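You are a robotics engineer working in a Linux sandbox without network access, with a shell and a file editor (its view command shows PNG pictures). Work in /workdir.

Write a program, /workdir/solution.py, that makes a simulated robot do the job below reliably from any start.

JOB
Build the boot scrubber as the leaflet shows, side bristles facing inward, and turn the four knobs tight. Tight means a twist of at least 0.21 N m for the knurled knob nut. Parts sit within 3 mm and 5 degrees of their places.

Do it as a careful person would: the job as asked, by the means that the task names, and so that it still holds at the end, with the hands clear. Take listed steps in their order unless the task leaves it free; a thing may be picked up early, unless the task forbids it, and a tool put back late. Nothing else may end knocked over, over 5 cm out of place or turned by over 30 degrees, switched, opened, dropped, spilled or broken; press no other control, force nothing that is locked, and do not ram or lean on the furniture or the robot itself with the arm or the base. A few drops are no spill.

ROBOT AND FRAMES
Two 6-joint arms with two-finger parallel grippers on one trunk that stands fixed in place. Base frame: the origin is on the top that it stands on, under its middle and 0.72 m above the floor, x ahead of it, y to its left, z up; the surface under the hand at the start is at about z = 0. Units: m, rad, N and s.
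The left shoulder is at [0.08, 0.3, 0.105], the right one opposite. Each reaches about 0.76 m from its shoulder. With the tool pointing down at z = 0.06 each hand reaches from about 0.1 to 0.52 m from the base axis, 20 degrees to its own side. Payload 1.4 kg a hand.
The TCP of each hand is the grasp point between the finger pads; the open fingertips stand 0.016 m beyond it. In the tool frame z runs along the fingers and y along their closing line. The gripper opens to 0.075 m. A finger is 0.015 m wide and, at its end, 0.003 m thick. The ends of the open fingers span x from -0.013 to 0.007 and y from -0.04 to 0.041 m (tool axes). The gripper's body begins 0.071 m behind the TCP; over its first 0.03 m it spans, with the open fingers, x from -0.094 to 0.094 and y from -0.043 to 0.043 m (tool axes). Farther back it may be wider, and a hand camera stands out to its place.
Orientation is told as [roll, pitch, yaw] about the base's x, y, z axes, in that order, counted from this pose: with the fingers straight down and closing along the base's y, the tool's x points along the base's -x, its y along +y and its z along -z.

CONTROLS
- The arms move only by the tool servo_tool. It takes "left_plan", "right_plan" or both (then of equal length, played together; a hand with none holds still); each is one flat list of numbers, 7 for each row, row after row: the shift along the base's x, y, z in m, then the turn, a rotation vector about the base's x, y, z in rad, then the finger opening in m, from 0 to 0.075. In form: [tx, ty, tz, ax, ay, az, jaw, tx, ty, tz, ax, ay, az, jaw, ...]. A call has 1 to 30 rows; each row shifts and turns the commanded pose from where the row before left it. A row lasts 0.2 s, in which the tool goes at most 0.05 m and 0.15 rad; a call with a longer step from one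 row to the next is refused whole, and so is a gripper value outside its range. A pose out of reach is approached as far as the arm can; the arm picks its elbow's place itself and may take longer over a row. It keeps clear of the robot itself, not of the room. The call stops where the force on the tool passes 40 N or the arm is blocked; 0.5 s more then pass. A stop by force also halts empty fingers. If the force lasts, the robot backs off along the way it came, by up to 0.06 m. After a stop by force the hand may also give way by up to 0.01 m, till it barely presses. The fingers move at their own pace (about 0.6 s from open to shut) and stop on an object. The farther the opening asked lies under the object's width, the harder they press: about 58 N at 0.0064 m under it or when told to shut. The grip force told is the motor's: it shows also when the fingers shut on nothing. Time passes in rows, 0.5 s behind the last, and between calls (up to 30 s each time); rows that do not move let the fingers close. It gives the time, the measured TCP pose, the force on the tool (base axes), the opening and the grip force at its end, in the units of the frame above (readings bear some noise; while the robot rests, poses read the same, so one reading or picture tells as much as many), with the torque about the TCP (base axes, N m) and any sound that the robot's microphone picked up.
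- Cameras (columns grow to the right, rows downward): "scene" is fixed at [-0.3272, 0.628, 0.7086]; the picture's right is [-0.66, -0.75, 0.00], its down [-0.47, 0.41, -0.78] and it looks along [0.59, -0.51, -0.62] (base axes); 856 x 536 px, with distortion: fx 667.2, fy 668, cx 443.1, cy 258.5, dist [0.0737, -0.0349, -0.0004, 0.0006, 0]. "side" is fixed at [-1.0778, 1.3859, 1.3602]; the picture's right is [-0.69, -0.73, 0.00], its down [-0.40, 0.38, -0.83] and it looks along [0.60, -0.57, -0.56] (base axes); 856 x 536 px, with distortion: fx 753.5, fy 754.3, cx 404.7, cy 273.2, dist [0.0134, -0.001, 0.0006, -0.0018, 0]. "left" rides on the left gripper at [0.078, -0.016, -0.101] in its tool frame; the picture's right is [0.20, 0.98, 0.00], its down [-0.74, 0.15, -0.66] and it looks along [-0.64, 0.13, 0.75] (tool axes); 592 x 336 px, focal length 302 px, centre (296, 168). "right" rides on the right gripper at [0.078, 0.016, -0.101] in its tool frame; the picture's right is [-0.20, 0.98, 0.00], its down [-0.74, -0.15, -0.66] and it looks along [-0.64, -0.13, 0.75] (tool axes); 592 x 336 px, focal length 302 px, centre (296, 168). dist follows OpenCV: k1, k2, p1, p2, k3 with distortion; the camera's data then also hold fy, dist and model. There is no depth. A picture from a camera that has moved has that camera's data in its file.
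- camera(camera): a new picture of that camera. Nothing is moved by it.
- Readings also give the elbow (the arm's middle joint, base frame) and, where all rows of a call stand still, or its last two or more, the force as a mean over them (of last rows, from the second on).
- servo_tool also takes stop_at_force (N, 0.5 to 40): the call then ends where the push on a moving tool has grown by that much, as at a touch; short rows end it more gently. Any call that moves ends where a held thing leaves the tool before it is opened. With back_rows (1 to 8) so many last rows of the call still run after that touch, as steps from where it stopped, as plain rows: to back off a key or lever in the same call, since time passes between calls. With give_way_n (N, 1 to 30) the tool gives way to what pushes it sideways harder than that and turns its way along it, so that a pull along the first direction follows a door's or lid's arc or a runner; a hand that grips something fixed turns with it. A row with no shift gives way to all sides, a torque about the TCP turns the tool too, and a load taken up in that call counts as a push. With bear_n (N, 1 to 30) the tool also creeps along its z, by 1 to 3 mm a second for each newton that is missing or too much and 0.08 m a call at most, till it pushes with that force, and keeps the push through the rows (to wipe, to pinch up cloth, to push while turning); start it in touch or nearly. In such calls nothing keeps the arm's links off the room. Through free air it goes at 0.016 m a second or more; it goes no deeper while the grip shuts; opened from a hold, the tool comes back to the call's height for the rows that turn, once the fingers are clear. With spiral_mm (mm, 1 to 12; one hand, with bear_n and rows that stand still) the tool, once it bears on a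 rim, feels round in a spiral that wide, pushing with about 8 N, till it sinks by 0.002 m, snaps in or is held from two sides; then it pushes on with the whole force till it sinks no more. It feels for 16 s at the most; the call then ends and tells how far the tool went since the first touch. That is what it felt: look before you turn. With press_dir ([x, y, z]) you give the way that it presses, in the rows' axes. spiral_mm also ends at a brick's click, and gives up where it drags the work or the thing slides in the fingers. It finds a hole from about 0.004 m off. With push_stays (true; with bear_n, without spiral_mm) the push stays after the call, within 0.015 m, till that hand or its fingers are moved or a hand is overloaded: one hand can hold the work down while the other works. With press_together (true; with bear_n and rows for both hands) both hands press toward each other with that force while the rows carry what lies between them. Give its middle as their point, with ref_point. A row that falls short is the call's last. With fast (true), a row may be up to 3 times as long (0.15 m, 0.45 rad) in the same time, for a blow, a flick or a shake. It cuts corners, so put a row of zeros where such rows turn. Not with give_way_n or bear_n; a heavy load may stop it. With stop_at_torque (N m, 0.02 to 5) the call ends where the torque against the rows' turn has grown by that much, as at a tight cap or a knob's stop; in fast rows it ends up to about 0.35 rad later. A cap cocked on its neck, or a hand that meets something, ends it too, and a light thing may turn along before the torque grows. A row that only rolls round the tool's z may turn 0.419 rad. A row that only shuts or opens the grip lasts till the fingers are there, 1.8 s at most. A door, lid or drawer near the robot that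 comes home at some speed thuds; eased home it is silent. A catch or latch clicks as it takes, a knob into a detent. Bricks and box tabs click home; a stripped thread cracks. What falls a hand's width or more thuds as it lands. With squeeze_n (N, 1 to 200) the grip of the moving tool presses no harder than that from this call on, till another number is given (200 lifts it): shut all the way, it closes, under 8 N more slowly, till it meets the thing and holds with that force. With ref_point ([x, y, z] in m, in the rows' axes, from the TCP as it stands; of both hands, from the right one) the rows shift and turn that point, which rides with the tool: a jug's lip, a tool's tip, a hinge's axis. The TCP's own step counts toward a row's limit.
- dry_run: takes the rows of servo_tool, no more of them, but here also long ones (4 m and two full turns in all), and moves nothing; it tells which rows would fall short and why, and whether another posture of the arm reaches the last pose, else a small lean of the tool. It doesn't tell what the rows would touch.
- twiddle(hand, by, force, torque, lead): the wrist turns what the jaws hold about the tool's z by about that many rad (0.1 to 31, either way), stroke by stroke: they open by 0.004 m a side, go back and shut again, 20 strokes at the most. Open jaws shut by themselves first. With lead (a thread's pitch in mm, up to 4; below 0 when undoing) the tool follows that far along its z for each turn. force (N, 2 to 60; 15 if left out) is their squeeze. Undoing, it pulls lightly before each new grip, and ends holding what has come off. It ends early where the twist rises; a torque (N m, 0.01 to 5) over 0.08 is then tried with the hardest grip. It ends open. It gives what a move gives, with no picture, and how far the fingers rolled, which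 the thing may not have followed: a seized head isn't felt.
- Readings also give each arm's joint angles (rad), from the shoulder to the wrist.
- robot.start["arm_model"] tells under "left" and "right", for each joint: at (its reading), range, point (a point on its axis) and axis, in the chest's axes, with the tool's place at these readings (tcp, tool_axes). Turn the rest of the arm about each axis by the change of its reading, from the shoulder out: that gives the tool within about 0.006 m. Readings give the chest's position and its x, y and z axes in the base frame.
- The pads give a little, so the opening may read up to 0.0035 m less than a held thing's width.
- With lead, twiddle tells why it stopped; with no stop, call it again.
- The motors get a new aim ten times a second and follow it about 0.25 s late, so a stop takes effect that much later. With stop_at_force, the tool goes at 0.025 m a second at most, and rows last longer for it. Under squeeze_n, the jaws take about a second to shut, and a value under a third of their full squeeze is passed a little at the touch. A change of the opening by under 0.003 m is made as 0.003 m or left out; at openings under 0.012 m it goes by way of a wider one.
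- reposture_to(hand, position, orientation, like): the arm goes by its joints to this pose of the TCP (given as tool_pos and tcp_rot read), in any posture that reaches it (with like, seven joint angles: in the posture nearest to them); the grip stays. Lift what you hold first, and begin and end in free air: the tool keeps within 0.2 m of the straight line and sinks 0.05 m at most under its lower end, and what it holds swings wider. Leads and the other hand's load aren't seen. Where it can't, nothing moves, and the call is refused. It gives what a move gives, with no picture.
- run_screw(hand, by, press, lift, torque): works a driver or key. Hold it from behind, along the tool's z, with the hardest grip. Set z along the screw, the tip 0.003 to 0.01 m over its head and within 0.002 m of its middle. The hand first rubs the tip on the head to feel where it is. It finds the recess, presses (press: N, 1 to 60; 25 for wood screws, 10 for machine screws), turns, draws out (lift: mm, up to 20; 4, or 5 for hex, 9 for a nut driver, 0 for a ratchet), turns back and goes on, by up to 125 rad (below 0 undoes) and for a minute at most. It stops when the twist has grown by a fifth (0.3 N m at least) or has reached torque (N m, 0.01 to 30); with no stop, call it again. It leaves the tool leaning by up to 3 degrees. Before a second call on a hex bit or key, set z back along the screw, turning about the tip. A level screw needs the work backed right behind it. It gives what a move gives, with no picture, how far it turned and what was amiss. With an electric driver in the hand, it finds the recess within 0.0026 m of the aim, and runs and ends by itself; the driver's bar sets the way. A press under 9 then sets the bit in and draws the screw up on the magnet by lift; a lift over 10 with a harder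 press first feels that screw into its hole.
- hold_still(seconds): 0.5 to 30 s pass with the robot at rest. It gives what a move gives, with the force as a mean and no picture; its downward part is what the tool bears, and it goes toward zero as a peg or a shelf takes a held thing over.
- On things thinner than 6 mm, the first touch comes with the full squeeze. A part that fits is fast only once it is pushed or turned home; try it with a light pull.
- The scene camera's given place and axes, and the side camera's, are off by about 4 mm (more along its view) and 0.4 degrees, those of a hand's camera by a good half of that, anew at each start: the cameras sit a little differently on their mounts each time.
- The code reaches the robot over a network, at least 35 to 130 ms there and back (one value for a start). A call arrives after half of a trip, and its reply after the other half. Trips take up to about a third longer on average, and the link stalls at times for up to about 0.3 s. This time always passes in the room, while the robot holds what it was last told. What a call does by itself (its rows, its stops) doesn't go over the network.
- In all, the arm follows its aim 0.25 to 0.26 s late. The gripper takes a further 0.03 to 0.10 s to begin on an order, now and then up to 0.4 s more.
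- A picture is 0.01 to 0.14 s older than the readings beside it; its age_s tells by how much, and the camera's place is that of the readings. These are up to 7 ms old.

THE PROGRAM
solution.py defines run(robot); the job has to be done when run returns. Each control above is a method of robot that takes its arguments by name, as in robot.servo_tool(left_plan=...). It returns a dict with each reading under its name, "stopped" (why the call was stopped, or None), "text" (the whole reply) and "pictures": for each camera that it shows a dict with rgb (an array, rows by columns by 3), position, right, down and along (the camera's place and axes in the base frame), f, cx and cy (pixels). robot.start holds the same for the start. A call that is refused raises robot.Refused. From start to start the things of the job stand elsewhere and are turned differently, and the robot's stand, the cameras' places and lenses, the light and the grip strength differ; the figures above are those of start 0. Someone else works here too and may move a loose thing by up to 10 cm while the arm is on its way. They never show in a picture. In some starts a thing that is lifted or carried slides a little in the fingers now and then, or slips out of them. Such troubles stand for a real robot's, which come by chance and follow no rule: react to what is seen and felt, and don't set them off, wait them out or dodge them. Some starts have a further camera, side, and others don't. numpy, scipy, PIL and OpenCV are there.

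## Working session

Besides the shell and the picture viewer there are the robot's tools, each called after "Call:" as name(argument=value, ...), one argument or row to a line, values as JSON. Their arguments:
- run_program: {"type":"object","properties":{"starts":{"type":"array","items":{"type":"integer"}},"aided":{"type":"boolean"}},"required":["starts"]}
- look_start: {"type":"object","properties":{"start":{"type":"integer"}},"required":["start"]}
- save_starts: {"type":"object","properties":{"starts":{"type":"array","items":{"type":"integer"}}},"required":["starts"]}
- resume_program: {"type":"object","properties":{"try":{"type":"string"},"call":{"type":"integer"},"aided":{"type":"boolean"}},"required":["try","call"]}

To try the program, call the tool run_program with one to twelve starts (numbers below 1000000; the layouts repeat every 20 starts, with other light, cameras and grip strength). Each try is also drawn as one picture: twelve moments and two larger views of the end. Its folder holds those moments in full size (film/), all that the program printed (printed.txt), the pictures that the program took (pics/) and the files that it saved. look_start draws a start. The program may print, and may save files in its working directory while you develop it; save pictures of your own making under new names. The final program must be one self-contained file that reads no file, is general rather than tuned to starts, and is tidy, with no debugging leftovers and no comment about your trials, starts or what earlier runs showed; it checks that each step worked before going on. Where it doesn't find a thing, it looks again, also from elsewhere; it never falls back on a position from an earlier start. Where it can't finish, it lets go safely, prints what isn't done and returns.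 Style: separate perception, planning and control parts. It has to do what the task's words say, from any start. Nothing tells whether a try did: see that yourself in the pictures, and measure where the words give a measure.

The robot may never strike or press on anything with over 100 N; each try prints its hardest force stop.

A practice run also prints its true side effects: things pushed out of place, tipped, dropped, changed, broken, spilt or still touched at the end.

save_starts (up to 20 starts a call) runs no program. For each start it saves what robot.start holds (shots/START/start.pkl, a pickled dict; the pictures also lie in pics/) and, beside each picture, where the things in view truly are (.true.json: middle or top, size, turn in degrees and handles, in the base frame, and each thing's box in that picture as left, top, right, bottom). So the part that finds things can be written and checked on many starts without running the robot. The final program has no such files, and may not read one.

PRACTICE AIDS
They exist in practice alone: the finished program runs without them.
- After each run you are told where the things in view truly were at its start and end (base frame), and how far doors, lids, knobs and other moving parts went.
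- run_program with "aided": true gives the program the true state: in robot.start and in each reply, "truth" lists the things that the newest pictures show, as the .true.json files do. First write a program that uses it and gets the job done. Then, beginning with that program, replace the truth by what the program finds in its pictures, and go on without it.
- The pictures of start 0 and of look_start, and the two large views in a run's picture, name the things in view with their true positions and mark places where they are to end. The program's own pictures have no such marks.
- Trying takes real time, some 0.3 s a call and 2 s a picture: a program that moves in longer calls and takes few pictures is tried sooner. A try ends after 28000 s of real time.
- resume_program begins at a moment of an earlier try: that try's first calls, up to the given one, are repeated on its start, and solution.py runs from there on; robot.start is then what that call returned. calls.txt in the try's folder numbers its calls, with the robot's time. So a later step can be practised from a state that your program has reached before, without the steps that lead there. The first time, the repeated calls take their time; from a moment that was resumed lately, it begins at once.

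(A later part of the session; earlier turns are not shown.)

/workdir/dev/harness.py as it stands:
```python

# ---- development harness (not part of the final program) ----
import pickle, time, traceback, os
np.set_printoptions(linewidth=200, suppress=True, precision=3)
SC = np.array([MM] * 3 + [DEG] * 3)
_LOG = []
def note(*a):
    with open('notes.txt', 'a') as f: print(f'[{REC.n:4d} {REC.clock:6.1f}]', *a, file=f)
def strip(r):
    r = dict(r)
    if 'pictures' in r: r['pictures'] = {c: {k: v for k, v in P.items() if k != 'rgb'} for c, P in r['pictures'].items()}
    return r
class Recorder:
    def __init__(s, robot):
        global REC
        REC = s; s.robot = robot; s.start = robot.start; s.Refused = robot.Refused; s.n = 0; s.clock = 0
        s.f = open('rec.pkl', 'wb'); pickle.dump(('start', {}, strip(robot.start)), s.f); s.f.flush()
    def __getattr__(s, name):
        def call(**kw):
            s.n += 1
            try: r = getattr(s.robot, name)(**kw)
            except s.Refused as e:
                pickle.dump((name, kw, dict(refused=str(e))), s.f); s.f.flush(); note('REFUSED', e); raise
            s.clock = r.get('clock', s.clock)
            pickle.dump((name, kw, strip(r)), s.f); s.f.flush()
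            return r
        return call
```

```bash
cd /workdir; ls; ls src dev; wc -l src/*.py; cat dev/build.sh; cat src/a_geometry.py src/b_shapes.py
```

```text
__pycache__
dev
pics
runs
shots
solution.py
src
start0
v
dev:
G.pkl
base0.py
build.sh
cal.pkl
cal1.py
cal2.pkl
cal2.py
cal3.py
cal4.py
cal5.py
core.py
eng0.py
geo1.pkl
geo1.py
geo2.pkl
geo2.py
geo3.py
geo4.py
geo5.py
harness.py
kin0.py
lay.py
rec.py
sv.py
t1.py
t10.py
t2.py
t3.py
t4.py
t5.py
t6.py
t7.py
t8.py
t9.py
vw.py
x1.py
x2.py
x3.py
x4.py
x_common.py

src:
a_geometry.py
b_shapes.py
c_fit.py
d_find.py
d_kit.py
e_kin.py
f_plan.py
h_arm.py
  210 src/a_geometry.py
   52 src/b_shapes.py
  164 src/c_fit.py
  140 src/d_find.py
   32 src/d_kit.py
  147 src/e_kin.py
  134 src/f_plan.py
   90 src/h_arm.py
  969 total
#!/bin/bash
# build.sh [extra files...] : concatenates the sources (+ harness and extras) into solution.py
cd /workdir
if [ $# -eq 0 ]; then cat src/[a-z]_*.py > solution.py; else cat src/[a-z]_*.py dev/harness.py "${@/#/dev/}" > solution.py; fi
python -m py_compile solution.py && wc -l solution.py
"""Builds the boot scrubber with two arms.

The file has five parts: geometry and the shapes of things, perception, the
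arms' kinematics, planning, and control, which ends in the job itself.
Poses are 4 x 4 matrices in metres; a twist is (shift, rotation vector).
"""
import itertools
from dataclasses import dataclass, field
from functools import cached_property

import cv2
import numpy as np
from scipy import fft
from scipy.ndimage import gaussian_filter1d
from scipy.spatial.transform import Rotation

# =============================================================================
# Geometry
# =============================================================================

MM = 0.001
DEG = np.pi / 180
X_AXIS, Y_AXIS, UP = np.eye(3)


def unit(v):
    return v / np.maximum(np.linalg.norm(v, axis=-1, keepdims=True), 1e-12)


def rotation(vector):
    return cv2.Rodrigues(np.asarray(vector, float))[0]


def rotation_vector(matrix):
    return Rotation.from_matrix(matrix).as_rotvec()


def frame(position=(0, 0, 0), axes=np.eye(3)):
    pose = np.eye(4)
    pose[:3, :3], pose[:3, 3] = axes, position
    return pose


def shift(x=0.0, y=0.0, z=0.0):
    return frame((x, y, z))


def turn(axis, angle):
    return frame(axes=rotation(axis * angle))


def turn_about(point, vector):
    axes = rotation(vector)
    return frame(point - axes @ point, axes)


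def level(x, y, z, yaw=0.0):
    return frame((x, y, z), rotation(UP * yaw))


def inverse(pose):
    return frame(-pose[:3, :3].T @ pose[:3, 3], pose[:3, :3].T)


def carry(pose, points):
    return points @ pose[:3, :3].T + pose[:3, 3]


def carry_all(poses, points):
    """The points as each of many poses carries them, in an array (poses, 3, points)."""
    rows = poses[:, :3].reshape(-1, 4).astype(np.float32)
    return (rows @ np.c_[points, np.ones(len(points))].T.astype(np.float32)).reshape(len(poses), 3, -1)


def from_twist(twist):
    return frame(twist[:3], rotation(twist[3:]))


def to_twist(pose):
    return np.r_[pose[:3, 3], rotation_vector(pose[:3, :3])]


def adjoint(pose):
    """Takes twists from the frame of `pose` into the frame that it is given in."""
    axes = pose[:3, :3]
    return np.block([[axes, np.cross(pose[:3, 3], axes.T).T], [np.zeros((3, 3)), axes]])


def blend(start, end, share):
    step = rotation(share * rotation_vector(end[:3, :3] @ start[:3, :3].T))
    return frame(start[:3, 3] + share * (end[:3, 3] - start[:3, 3]), step @ start[:3, :3])


def gap(a, b):
    """Distance and angle between two poses."""
    twist = to_twist(inverse(a) @ b)
    return np.linalg.norm(twist[:3]), np.linalg.norm(twist[3:])


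def heading(pose):
    return np.arctan2(pose[1, 0], pose[0, 0])


def spread(shifts, turns):
    """Covariance of a twist from its standard deviations in mm and degrees."""
    return np.diag(np.r_[np.broadcast_to(shifts, 3) * MM, np.broadcast_to(turns, 3) * DEG] ** 2)


def rectangle(x0, x1, y0, y1, z):
    return np.array([[x0, y0, z], [x1, y0, z], [x1, y1, z], [x0, y1, z]], float)


def circle(radius, z, x=0.0, y=0.0, corners=20, lobes=0, wave=0.0):
    angle = np.arange(corners) * 2 * np.pi / corners
    radius = radius + wave * np.cos(lobes * angle)
    return np.c_[x + radius * np.cos(angle), y + radius * np.sin(angle), np.full(corners, z)]


class Solid:
    """The body between two level outlines (mm, anticlockwise), with points along its edges.

    `look` tells how the edges show in pictures: "plain" ones in any way, those of a
    "dark" solid or a "bore" darker inside, those of a "relief" only as shaded flanks,
    and "blurred" ones not at all. A "bore" or an "opening" is a hole. Holes, and solids
    that aren't convex, are not `filled`: they have edges but no body.
    """

    def __init__(self, bottom, top, look="plain", spacing=3.0, filled=True):
        bottom, top = bottom * MM, top * MM
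        hollow = look in ("bore", "opening")
        self.look, self.filled = look, filled and not hollow
        next_bottom, next_top = np.roll(bottom, -1, 0), np.roll(top, -1, 0)
        flanks = unit(np.cross(next_bottom - top, next_top - bottom))
        normals = np.vstack([flanks, -UP, UP])
        anchors = np.vstack([(bottom + next_top) / 2, bottom[0], top[0]])
        self.planes = np.c_[normals, -(normals * anchors).sum(1)]
        self.corners = np.vstack([bottom, top])
        edges = []
        for i, flank in enumerate(flanks):
            edges += [(bottom[i], next_bottom[i], -UP, flank), (top[i], next_top[i], UP, flank)]
            if not hollow:
                edges.append((bottom[i], top[i], flanks[i - 1], flank))
        rows = []
        for start, end, face, flank in edges:
            length = np.linalg.norm(end - start)
            count = int(np.ceil(length / (spacing * MM)))
            for share in (np.arange(count) + 0.5) / count:
                point = start + share * (end - start)
                along = (end - start) / count
                inward = unit(np.cross(flank, along))
                inward *= np.sign(inward @ (self.corners.mean(0) - point))
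                rows.append((point, along, face, flank, -flank if hollow else inward))
        self.points, self.steps, self.faces, self.flanks, self.inward = np.array(rows).transpose(1, 0, 2)

    def skin(self, spacing):
        """Points all over the surface."""
        def between(a, b):
            return np.linspace(a, b, int(np.linalg.norm(b - a, axis=-1).max() / spacing) + 2)

        rims = np.stack(np.split(self.corners, 2), 1)
        bottom, top = np.concatenate([between(a, b) for a, b in zip(rims, np.roll(rims, -1, 0))]).transpose(1, 0, 2)
        sheets = between(bottom, top), between(bottom, bottom.mean(0)), between(top, top.mean(0))
        points = np.vstack([self.corners, *np.concatenate(sheets)])
        return points[np.unique(np.round(points / spacing), axis=0, return_index=True)[1]]


def block(x0, x1, y0, y1, z0, z1, **options):
    return Solid(rectangle(x0, x1, y0, y1, z0), rectangle(x0, x1, y0, y1, z1), **options)


def drum(radius, z0, z1, x=0.0, y=0.0, corners=20, **options):
    return Solid(circle(radius, z0, x, y, corners), circle(radius, z1, x, y, corners), **options)


class Shape:
    """A rigid thing made of solids."""

    def __init__(self, *solids):
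        self.solids = solids
        self.bodies = [solid for solid in solids if solid.filled]
        self.planes = np.vstack([solid.planes for solid in self.bodies])
        self.firsts = np.cumsum([0] + [len(solid.planes) for solid in self.bodies[:-1]])
        self.corners = np.vstack([solid.corners for solid in self.bodies])
        self.middle = (self.corners.min(0) + self.corners.max(0)) / 2
        shown = [solid for solid in solids if solid.look != "blurred"]
        for name in ("points", "steps", "faces", "flanks", "inward"):
            setattr(self, name, np.vstack([getattr(solid, name) for solid in shown]))
        self.looks = np.concatenate([[solid.look] * len(solid.points) for solid in shown])

    @cached_property
    def skin(self):
        return np.vstack([self.corners, *[solid.skin(7 * MM) for solid in self.bodies]])

    def distance(self, points):
        """How far points in the shape's frame are outside it (never overrated)."""
        heights = points @ self.planes[:, :3].T + self.planes[:, 3]
        return np.maximum.reduceat(heights, self.firsts, axis=1).min(1)

    def hides(self, eye, points):
        """Which points the shape hides from the eye; both are in the shape's frame."""
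        rays = points - eye
        lengths = np.linalg.norm(rays, axis=1, keepdims=True)
        slopes = (rays / lengths) @ self.planes[:, :3].T
        slopes[np.abs(slopes) < 1e-9] = 1e-9
        hits = -(self.planes[:, :3] @ eye + self.planes[:, 3]) / slopes
        enter = np.maximum.reduceat(np.where(slopes < 0, hits, -1e9), self.firsts, axis=1)
        leave = np.minimum.reduceat(np.where(slopes > 0, hits, 1e9), self.firsts, axis=1)
        return ((leave - enter > 0.3 * MM) & (enter < lengths - 1.5 * MM) & (leave > 0)).any(1)


# =============================================================================
# Shapes of the kit, the hand and the room (mm)
# =============================================================================

STUDS = [(x, y) for x in (85, -85) for y in (-100, 100)]
STUD_TOP = 128.4
PLATE_TOP = 12
RIB_TOP = 18

BASE = Shape(
    block(-129.6, 129.6, -124.4, 124.4, 0, 10.8, spacing=5),
    *[Solid(rectangle(-101, 101, y - 4.7, y + 4.7, PLATE_TOP), rectangle(-101, 101, y - 2.1, y + 2.1, RIB_TOP), "relief", 5)
      for y in (-75, -25, 25, 75)],
    *[Solid(rectangle(*sorted((s * 105.3, s * 112.4)), -81, 81, PLATE_TOP),
            rectangle(*sorted((s * 107.9, s * 112.9)), -81, 81, 19.5), "relief", 5) for s in (-1, 1)],
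    *[drum(3.8, PLATE_TOP, STUD_TOP, x, y, corners=16) for x, y in STUDS])
SOLE_BRUSH = Shape(block(-104.8, 104.8, -19.7, 19.7, 0, 14.8), block(-70, 70, -16, 16, 14.8, 40, look="blurred"))
SCRAPER_BAR = Shape(block(-114, 114, -11.9, 11.9, 0, 3.4), block(-71.6, 71.6, -1.5, 1.5, 3.4, 28),
                    drum(5, 0, 3.4, -100, look="opening"), drum(5, 0, 3.4, 100, look="opening"))
SLEEVE = Shape(drum(10.1, 0, 24.1, corners=24), drum(4.5, 0, 24.1, look="bore"))
SIDE_BRUSH = Shape(block(-103, 103, -12, 12, 0, 32), block(-65, 65, 12, 40, 4, 28, look="blurred"),
                   drum(4.9, 0, 32, -85, look="bore"), drum(4.9, 0, 32, 85, look="bore"))
KNOB = Shape(Solid(*[circle(15.8, z, corners=48, lobes=6, wave=1.4) for z in (13.7, 25.5)], "dark", filled=False),
             drum(15.5, 13.7, 25.5, look="blurred"), drum(9, 0, 13.7, look="dark"))

OPEN = 0.075
FINGERS = [Shape(Solid(rectangle(-72, 7, *sorted((0, s * 25)), -70), rectangle(-7, 7, *sorted((0, s * 3)), 16)),
                 Solid(rectangle(-94, 7, *sorted((0, s * 25)), -72), rectangle(-70, 6, *sorted((0, s * 22)), -52)))
           for s in (-1, 1)]
PALM = Shape(block(-94, 9, -42, 42, -98, -69), drum(30, -200, -98, x=-44), block(-14, 80, -22, 22, -130, -112))
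CAMERA = Shape(block(-17, 17, -17, 17, -32, 1))
WRIST = Shape(drum(88, -200, -131, x=-44, spacing=10))

LEAFLET = Shape(Solid(rectangle(156, 330, -195, 210, 0), rectangle(245, 330, -195, 210, 310), spacing=10))
MAST = Shape(drum(52, 0, 45, spacing=10), drum(45, 45, 105, spacing=10),
             Solid(circle(28, 100), circle(28, 600, x=-180), spacing=10))
ARM_FOOT = Shape(drum(45, 0, 350, spacing=10), block(-38, 38, -102, 102, 0, 4, spacing=10))
BENCH = np.array([[-0.14, -0.545], [0.68, 0.655]])
WALLS = Shape(block(675, 750, -750, 750, 0, 900, spacing=200), block(-300, 750, -750, -545, 0, 900, spacing=200))
BOARD_TOP = 9 * MM


def fingers(tool, opening):
    return [(shape, tool @ shift(y=s * opening / 2)) for s, shape in zip((-1, 1), FINGERS)]


def overlaps(shape, pose, bodies):
    """Whether a good part of a shape lies inside any of the (shape, pose) pairs."""
    points = carry(pose, shape.skin[::5])
    return any((other.distance(carry(inverse(place), points)) < 2 * MM).mean() > 0.15 for other, place in bodies)
```

```bash
cd /workdir; cat src/c_fit.py src/d_find.py src/d_kit.py
```

```text
# =============================================================================
# Perception: fitting shapes to the edges in pictures
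# =============================================================================

def camera_pose(picture):
    axes = np.transpose([picture["right"], picture["down"], picture["along"]])
    return frame(picture["position"], Rotation.from_matrix(axes).as_matrix())


def sample(image, pixels):
    """The image's values at an array (rows, columns, 2) of places."""
    places = np.ascontiguousarray(pixels, np.float32)
    return cv2.remap(image, places, None, cv2.INTER_LINEAR, borderMode=cv2.BORDER_REPLICATE)


def edge_field(image, blur):
    """Edges as complex numbers that turn twice as fast as they do, so that texture cancels out."""
    image = np.log(cv2.GaussianBlur(image, (0, 0), 0.7) + 15)
    slopes = (cv2.Sobel(image, -1, 1, 0) + 1j * cv2.Sobel(image, -1, 0, 1)) / 8
    edges = (slopes ** 2).mean(2)
    edges /= np.abs(edges) + 0.035 ** 2
    return cv2.GaussianBlur(edges.real, (0, 0), blur) + 1j * cv2.GaussianBlur(edges.imag, (0, 0), blur)


class View:
    """A picture with the pose of its camera and the (shape, pose) pairs that rode along with it."""

    def __init__(self, picture, pose, riders=()):
        self.image = picture["rgb"].astype(np.float32)
        self.focal, self.centre = picture["f"], np.array([picture["cx"], picture["cy"]]) - 0.5
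        self.size = np.array(self.image.shape[1::-1])
        self.pose, self.riders = pose, list(riders)
        if "dist" in picture:
            lens, ideal = (np.c_[[self.focal, 0, 0], [0, fy, 0], [*self.centre, 1]] for fy in (picture["fy"], self.focal))
            self.image = cv2.undistort(self.image, lens, np.array(picture["dist"]), None, ideal)

    @property
    def eye(self):
        return self.pose[:3, 3]

    def project(self, points):
        local = (points - self.eye) @ self.pose[:3, :3]
        return self.centre + self.focal * local[..., :2] / np.maximum(local[..., 2:], 1e-3)

    def frames(self, pixels, border=4):
        return ((pixels > border) & (pixels < self.size - 1 - border)).all(-1)

    def shows(self, points, bodies=()):
        """Which points are in the picture and hidden by neither the bodies nor the riders."""
        shown = self.frames(self.project(points))
        for shape, pose in [*self.riders, *bodies]:
            if shown.any():
                back = inverse(pose)
                shown[shown] = ~shape.hides(carry(back, self.eye), carry(back, points[shown]))
        return shown

    @cached_property
    def clear(self):
        """For each pixel, 1 if it looks past the riders and 0 if not."""
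        columns, rows = np.meshgrid(*[np.arange(3, size, 6) for size in self.size])
        rays = np.c_[(np.c_[columns.ravel(), rows.ravel()] - self.centre) / self.focal, np.ones(rows.size)]
        shown = self.shows(carry(self.pose, rays)).reshape(rows.shape).astype(np.float32)
        return cv2.resize(cv2.erode(shown, None), tuple(self.size))


@dataclass
class Outline:
    """The edge points of a shape that one view should show."""
    points: np.ndarray      # in the shape's frame
    pixels: np.ndarray
    normals: np.ndarray     # across the edge, in the picture
    signs: np.ndarray       # +1 where it is brighter along the normal, -1 darker, 0 unknown
    weights: np.ndarray     # the share of an independent measurement that each is worth


def outline(view, shape, pose, bodies=()):
    sight = unit(carry(inverse(pose), view.eye) - shape.points)
    face, flank = (shape.faces * sight).sum(1), (shape.flanks * sight).sum(1)
    crease = ((shape.faces * shape.flanks).sum(1) < 0.8) & (face > 0.05) & (flank > 0.05)
    rim = (face > 0) != (flank > 0)
    relief, bore, dark = shape.looks == "relief", shape.looks == "bore", shape.looks == "dark"
    wanted = np.where(relief, (flank > 0.15) & (np.abs(shape.faces[:, 2]) > 0.9), rim | (crease & ~dark))
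    wanted = np.where(bore | (shape.looks == "opening"), face > 0.2, wanted)
    index = np.flatnonzero(wanted)
    index = index[view.shows(carry(pose, shape.points[index]), [(shape, pose), *bodies])]
    points = shape.points[index]

    def moved(offsets):
        return view.project(carry(pose, points + offsets))

    pixels = moved(0)
    along = (moved(shape.steps[index] / 10) - pixels) * 10
    normals = unit(along[:, ::-1] * [-1, 1])
    inward = np.where(dark[index, None], -shape.faces[index] - shape.flanks[index], shape.inward[index])
    signs = -np.sign(((moved(inward * 0.1 * MM) - pixels) * normals).sum(1)) * (relief | bore | dark)[index]
    return Outline(points, pixels, normals, signs, np.minimum(np.linalg.norm(along, axis=1) / 4, 1))


def find_edges(view, line, width):
    """For each point of an outline: how far across it the picture's edge lies, and how clear that is."""
    span = np.ceil(2.5 * width + 2)
    offsets = np.arange(-span, span + 0.25, 0.5)
    across = line.pixels[:, None] + offsets[:, None] * line.normals[:, None]
    along = (line.normals[:, ::-1] * [-1, 1])[:, None]
    profiles = np.mean([sample(view.image, across + step * along) for step in (-1.3, 0, 1.3)], 0)
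    slopes = 2 * gaussian_filter1d(profiles, 1.2, axis=1, order=1, mode="nearest")
    signs = line.signs[:, None]
    strength = np.where(signs == 0, np.sqrt((slopes ** 2).mean(2)), np.maximum(signs * slopes.mean(2), 0))
    strength /= profiles.mean((1, 2))[:, None] + 20
    inner = strength[:, 1:-1]
    peaks = (inner >= strength[:, :-2]) & (inner > strength[:, 2:])
    merit = peaks * np.minimum(inner, 0.08 + 0.2 * inner) * np.exp(-0.5 * (offsets[1:-1] / (1.5 * width)) ** 2)
    rows, best = np.arange(len(merit)), merit.argmax(1) + 1
    before, peak, after = (strength[rows, best + step] for step in (-1, 0, 1))
    clarity = np.clip((peak - 0.015) / 0.04, 0, 1) * (merit.max(1) > 0)
    refined = offsets[best] + 0.25 * (before - after) / np.minimum(before - 2 * peak + after, -1e-9)
    return np.where(clarity > 0, refined, 0), clarity


@dataclass
class Fit:
    pose: np.ndarray
    information: np.ndarray     # what the pictures tell about a twist in the shape's frame
    support: float              # the share of the expected edges that are there
    amount: float               # how many edge points that is


def fit_shape(shape, pose, prior, views, bodies=(), widths=(3, 2, 1.3, 1), expected=None):
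    """Moves a shape from `pose` till its edges lie on those of the views.

    `prior` is the covariance of the pose about `expected` (by default the given pose).
    """
    anchor, stiffness = inverse(pose if expected is None else expected), np.linalg.inv(prior)
    result = Fit(pose, np.zeros((6, 6)), 0.0, 0.0)
    for width in widths:
        matches, wanted = [], 0.0
        for view in views:
            line = outline(view, shape, pose, bodies)
            if len(line.points):
                offsets, clarity = find_edges(view, line, width)
                matches.append((view, line, (line.pixels * line.normals).sum(1) + offsets, clarity * line.weights))
                wanted += line.weights.sum()
        if not matches:
            break
        for _ in range(3):
            information, pull, found = np.zeros((6, 6)), np.zeros(6), 0.0
            for view, line, goals, weights in matches:
                relative = inverse(view.pose) @ pose
                local = carry(relative, line.points)
                depth = np.maximum(local[:, 2:], 1e-3)
                reach = (local[:, :2] / depth * line.normals).sum(1, keepdims=True)
                misses = goals - line.normals @ view.centre - view.focal * reach[:, 0]
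                slopes = (view.focal / depth * np.c_[line.normals, -reach]) @ relative[:3, :3]
                jacobian = np.c_[slopes, np.cross(line.points, slopes)]
                trust = weights / (1 + (misses / (0.5 * width)) ** 2) / width ** 2
                information += jacobian.T @ (jacobian * trust[:, None])
                pull += jacobian.T @ (trust * misses)
                found += (weights * np.exp(-0.5 * (misses / 0.8) ** 2)).sum()
            step = np.linalg.solve(information + stiffness, pull - stiffness @ to_twist(anchor @ pose))
            pose = pose @ from_twist(step)
        result = Fit(pose, information, found / wanted, found)
    return result


# =============================================================================
# Perception: searching pictures for things
# =============================================================================

def tint(hue, leeway, saturation):
    """A function that tells for each pixel of an HSV image how well it has this colour."""
    def likeness(image):
        miss = np.abs((image[..., 0] - hue + 180) % 360 - 180)
        return np.clip(2 - miss / leeway, 0, 1) * np.clip(3 * image[..., 1] / saturation - 2, 0, 1)
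    return likeness


def grey(image):
    return np.clip(2 - image[..., 1] / 0.17, 0, 1)


def black(image):
    brightness = image[..., 2]
    return grey(image) * np.clip(3.2 - 3.2 * brightness / np.median(brightness[brightness > 1]), 0, 1)


GREEN, RED, BLUE, YELLOW = tint(135, 30, 0.35), tint(0, 13, 0.35), tint(219, 20, 0.35), tint(55, 10, 0.42)


def snap(view, shape, pose, reach):
    """The pose near the given one, up to `reach` pixels off in the picture, that matches its edges best."""
    line = outline(view, shape, pose)
    if len(line.points) < 10:
        return pose
    edges = edge_field(view.image, 1.5) * view.clear
    steps = np.arange(-reach, reach + 1, 3)
    shifts = np.stack(np.meshgrid(steps, steps), -1).reshape(-1, 1, 2)
    best = -np.inf
    for angle in np.arange(-8, 9, 2) * DEG:
        roll = rotation(UP * angle)
        pixels = (line.pixels - view.centre) @ roll[:2, :2].T + view.centre + shifts
        wanted = line.weights * (line.normals @ roll[:2, :2].T @ [1, 1j]) ** 2
        scores = sample(edges.real, pixels) @ wanted.real + sample(edges.imag, pixels) @ wanted.imag
        if scores.max() > best:
            right, down = shifts[scores.argmax(), 0] / view.focal * 0.9
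            best, motion = scores.max(), rotation([-down, right, 0]) @ roll
    return view.pose @ frame(axes=motion) @ inverse(view.pose) @ pose


class Chart:
    """Views laid over each other as if seen from above, to look for a shape at every place and heading."""

    CELL = 2 * MM
    STOREY = 4 * MM

    def __init__(self, views, area):
        self.views = views
        self.size = [fft.next_fast_len(int(extent / self.CELL)) for extent in area[1] - area[0]]
        self.grid = area[0] + self.CELL * np.stack(np.meshgrid(*map(np.arange, self.size), indexing="ij"), -1)
        self.layers, self.spectra = {}, {}

    def layer(self, storey):
        """The edges and the colours (HSV) at one height."""
        if storey not in self.layers:
            points = np.dstack([self.grid, np.full(self.size, storey * self.STOREY)])
            edges, colours, total = 0, 0, 1e-3
            for view in self.views:
                pixels, rays = view.project(points), view.eye - points
                distance = np.linalg.norm(rays, axis=-1)
                weight = (sample(view.clear, pixels) * (rays[..., 2] / distance ** 2) ** 2).astype(np.float32)
                image = sample(view.image, pixels)
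                edges = edges + weight * edge_field(image, 0.8)
                colours, total = colours + weight[..., None] * image, total + weight
            self.layers[storey] = edges / total, cv2.cvtColor(colours / total[..., None], cv2.COLOR_RGB2HSV)
        return self.layers[storey]

    def spectrum(self, storey, colour):
        if (storey, colour) not in self.spectra:
            edges, colours = self.layer(storey)
            self.spectra[storey, colour] = fft.fft2(colour(colours) if colour else edges)
        return self.spectra[storey, colour]

    def match(self, points, values, colour=None):
        """For a stencil of values at points: how well it fits the edges, or a colour, when shifted to each place."""
        storeys = np.round(points[:, 2] / self.STOREY).astype(int)
        cells = np.round(points[:, :2] / self.CELL).astype(int) % self.size
        total = 0
        for storey in np.unique(storeys):
            stencil = np.zeros(self.size, np.complex64)
            np.add.at(stencil, tuple(cells[storeys == storey].T), values[storeys == storey])
            total = total + self.spectrum(storey, colour) * fft.fft2(stencil).conj()
        return fft.ifft2(total).real / np.abs(values).sum()

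    def scores(self, shape, rest, headings, colour):
        """At each place the best score of the shape, lying as at `rest` but turned, and the heading that has it."""
        sky = carry(inverse(rest), 10 * UP)
        sharp = (shape.faces * shape.flanks).sum(1) < 0.8
        upward = np.maximum(shape.faces @ rest[2, :3], shape.flanks @ rest[2, :3]) > 0.1
        outer = (shape.faces @ rest[2, :3] > 0) != (shape.flanks @ rest[2, :3] > 0)
        seen = ((sharp & upward) | outer) & ~shape.hides(sky, shape.points)
        rim, along = carry(rest, shape.points[seen]), shape.steps[seen] @ rest[:3, :3].T
        across = along[:, 0] - 1j * along[:, 1]
        across = across ** 2 / (np.abs(across) + 1e-9)
        top = carry(rest, shape.skin[~shape.hides(sky, shape.skin)])
        top[:, 2] = np.median(top[:, 2])
        best, which = np.full(self.size, -np.inf), np.zeros(self.size)
        for angle in headings:
            spin = turn(UP, angle)
            score = self.match(carry(spin, rim), across * np.exp(-2j * angle))
            score *= self.match(carry(spin, top), np.ones(len(top)), colour)
            which[score > best] = angle
            best = np.maximum(best, score)
        return best, which

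    def peaks(self, shape, rest, headings, colour, count):
        """The best places, as (score, pose)."""
        best, which = self.scores(shape, rest, headings, colour)
        cells = np.argwhere(best >= cv2.dilate(best, np.ones((9, 9), np.uint8)))
        cells = sorted(map(tuple, cells), key=lambda cell: -best[cell])[:count]
        return [(best[cell], level(*self.grid[cell], 0, which[cell]) @ rest) for cell in cells]


def spot(kind, chart, bodies, count):
    """Fits of things of a kind, the most convincing first, that stand clear of the bodies and of each other."""
    candidates = []
    for rest, headings in kind.rests:
        for floor in (0, BOARD_TOP):
            candidates += chart.peaks(kind.shape, shift(z=floor) @ rest, headings, kind.colour, 4 * count + 8)
    candidates = [(score, pose) for score, pose in sorted(candidates, key=lambda pair: -pair[0])
                  if score > 0.02 and not overlaps(kind.shape, pose, bodies)]
    fits, tried = [], []
    for score, pose in candidates:
        rivals = sum(overlaps(kind.shape, pose, [(kind.shape, other)]) for other in tried)
        if rivals < kind.tries and len(tried) < kind.tries * (count + 2):
            tried.append(pose)
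            fit = fit_shape(kind.shape, pose, spread(4, 6), chart.views, bodies, widths=(4, 3, 2, 1.5, 1.3))
            fit.score = score
            fits.append(fit)
    found = []
    for fit in sorted(fits, key=lambda fit: -fit.support * fit.score):
        if not overlaps(kind.shape, fit.pose, [*bodies, *[(kind.shape, other.pose) for other in found]]):
            found.append(fit)
    return found


# =============================================================================
# The kinds of parts: how they lie, and how they can be held
# =============================================================================

@dataclass(eq=False)
class Kind:
    name: str
    shape: Shape
    colour: callable
    rests: list             # (pose on a level top, headings to search) for each way to lie
    tries: int = 2


def lying(shape, axis, degrees):
    """The pose of a shape that is tipped about an axis and put with its middle over the origin."""
    tipped = turn(axis, degrees * DEG)
    return frame(-np.r_[carry(tipped, shape.middle)[:2], carry(tipped, shape.corners)[:, 2].min()]) @ tipped


def headings(period, step):
    return np.arange(0, period, step) * DEG


SOLE = Kind("red sole brush", SOLE_BRUSH, RED, [(np.eye(4), headings(180, 3))])
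BAR = Kind("scraper bar", SCRAPER_BAR, grey, [(np.eye(4), headings(180, 2)), (lying(SCRAPER_BAR, X_AXIS, 113), headings(360, 3))], 3)
SPACER = Kind("sleeve", SLEEVE, grey, [(np.eye(4), [0]), (lying(SLEEVE, Y_AXIS, 90), headings(180, 15))], 3)
BLUE_SIDE, YELLOW_SIDE = (Kind(f"{name} side brush", SIDE_BRUSH, colour, [(np.eye(4), headings(360, 3))])
                          for name, colour in (("blue", BLUE), ("yellow", YELLOW)))
NUT = Kind("knob", KNOB, black, [(np.eye(4), headings(60, 15)), (lying(KNOB, Y_AXIS, 180), headings(60, 15)),
                                 (lying(KNOB, Y_AXIS, 90) @ turn(UP, 30 * DEG), headings(360, 20))], 5)
```

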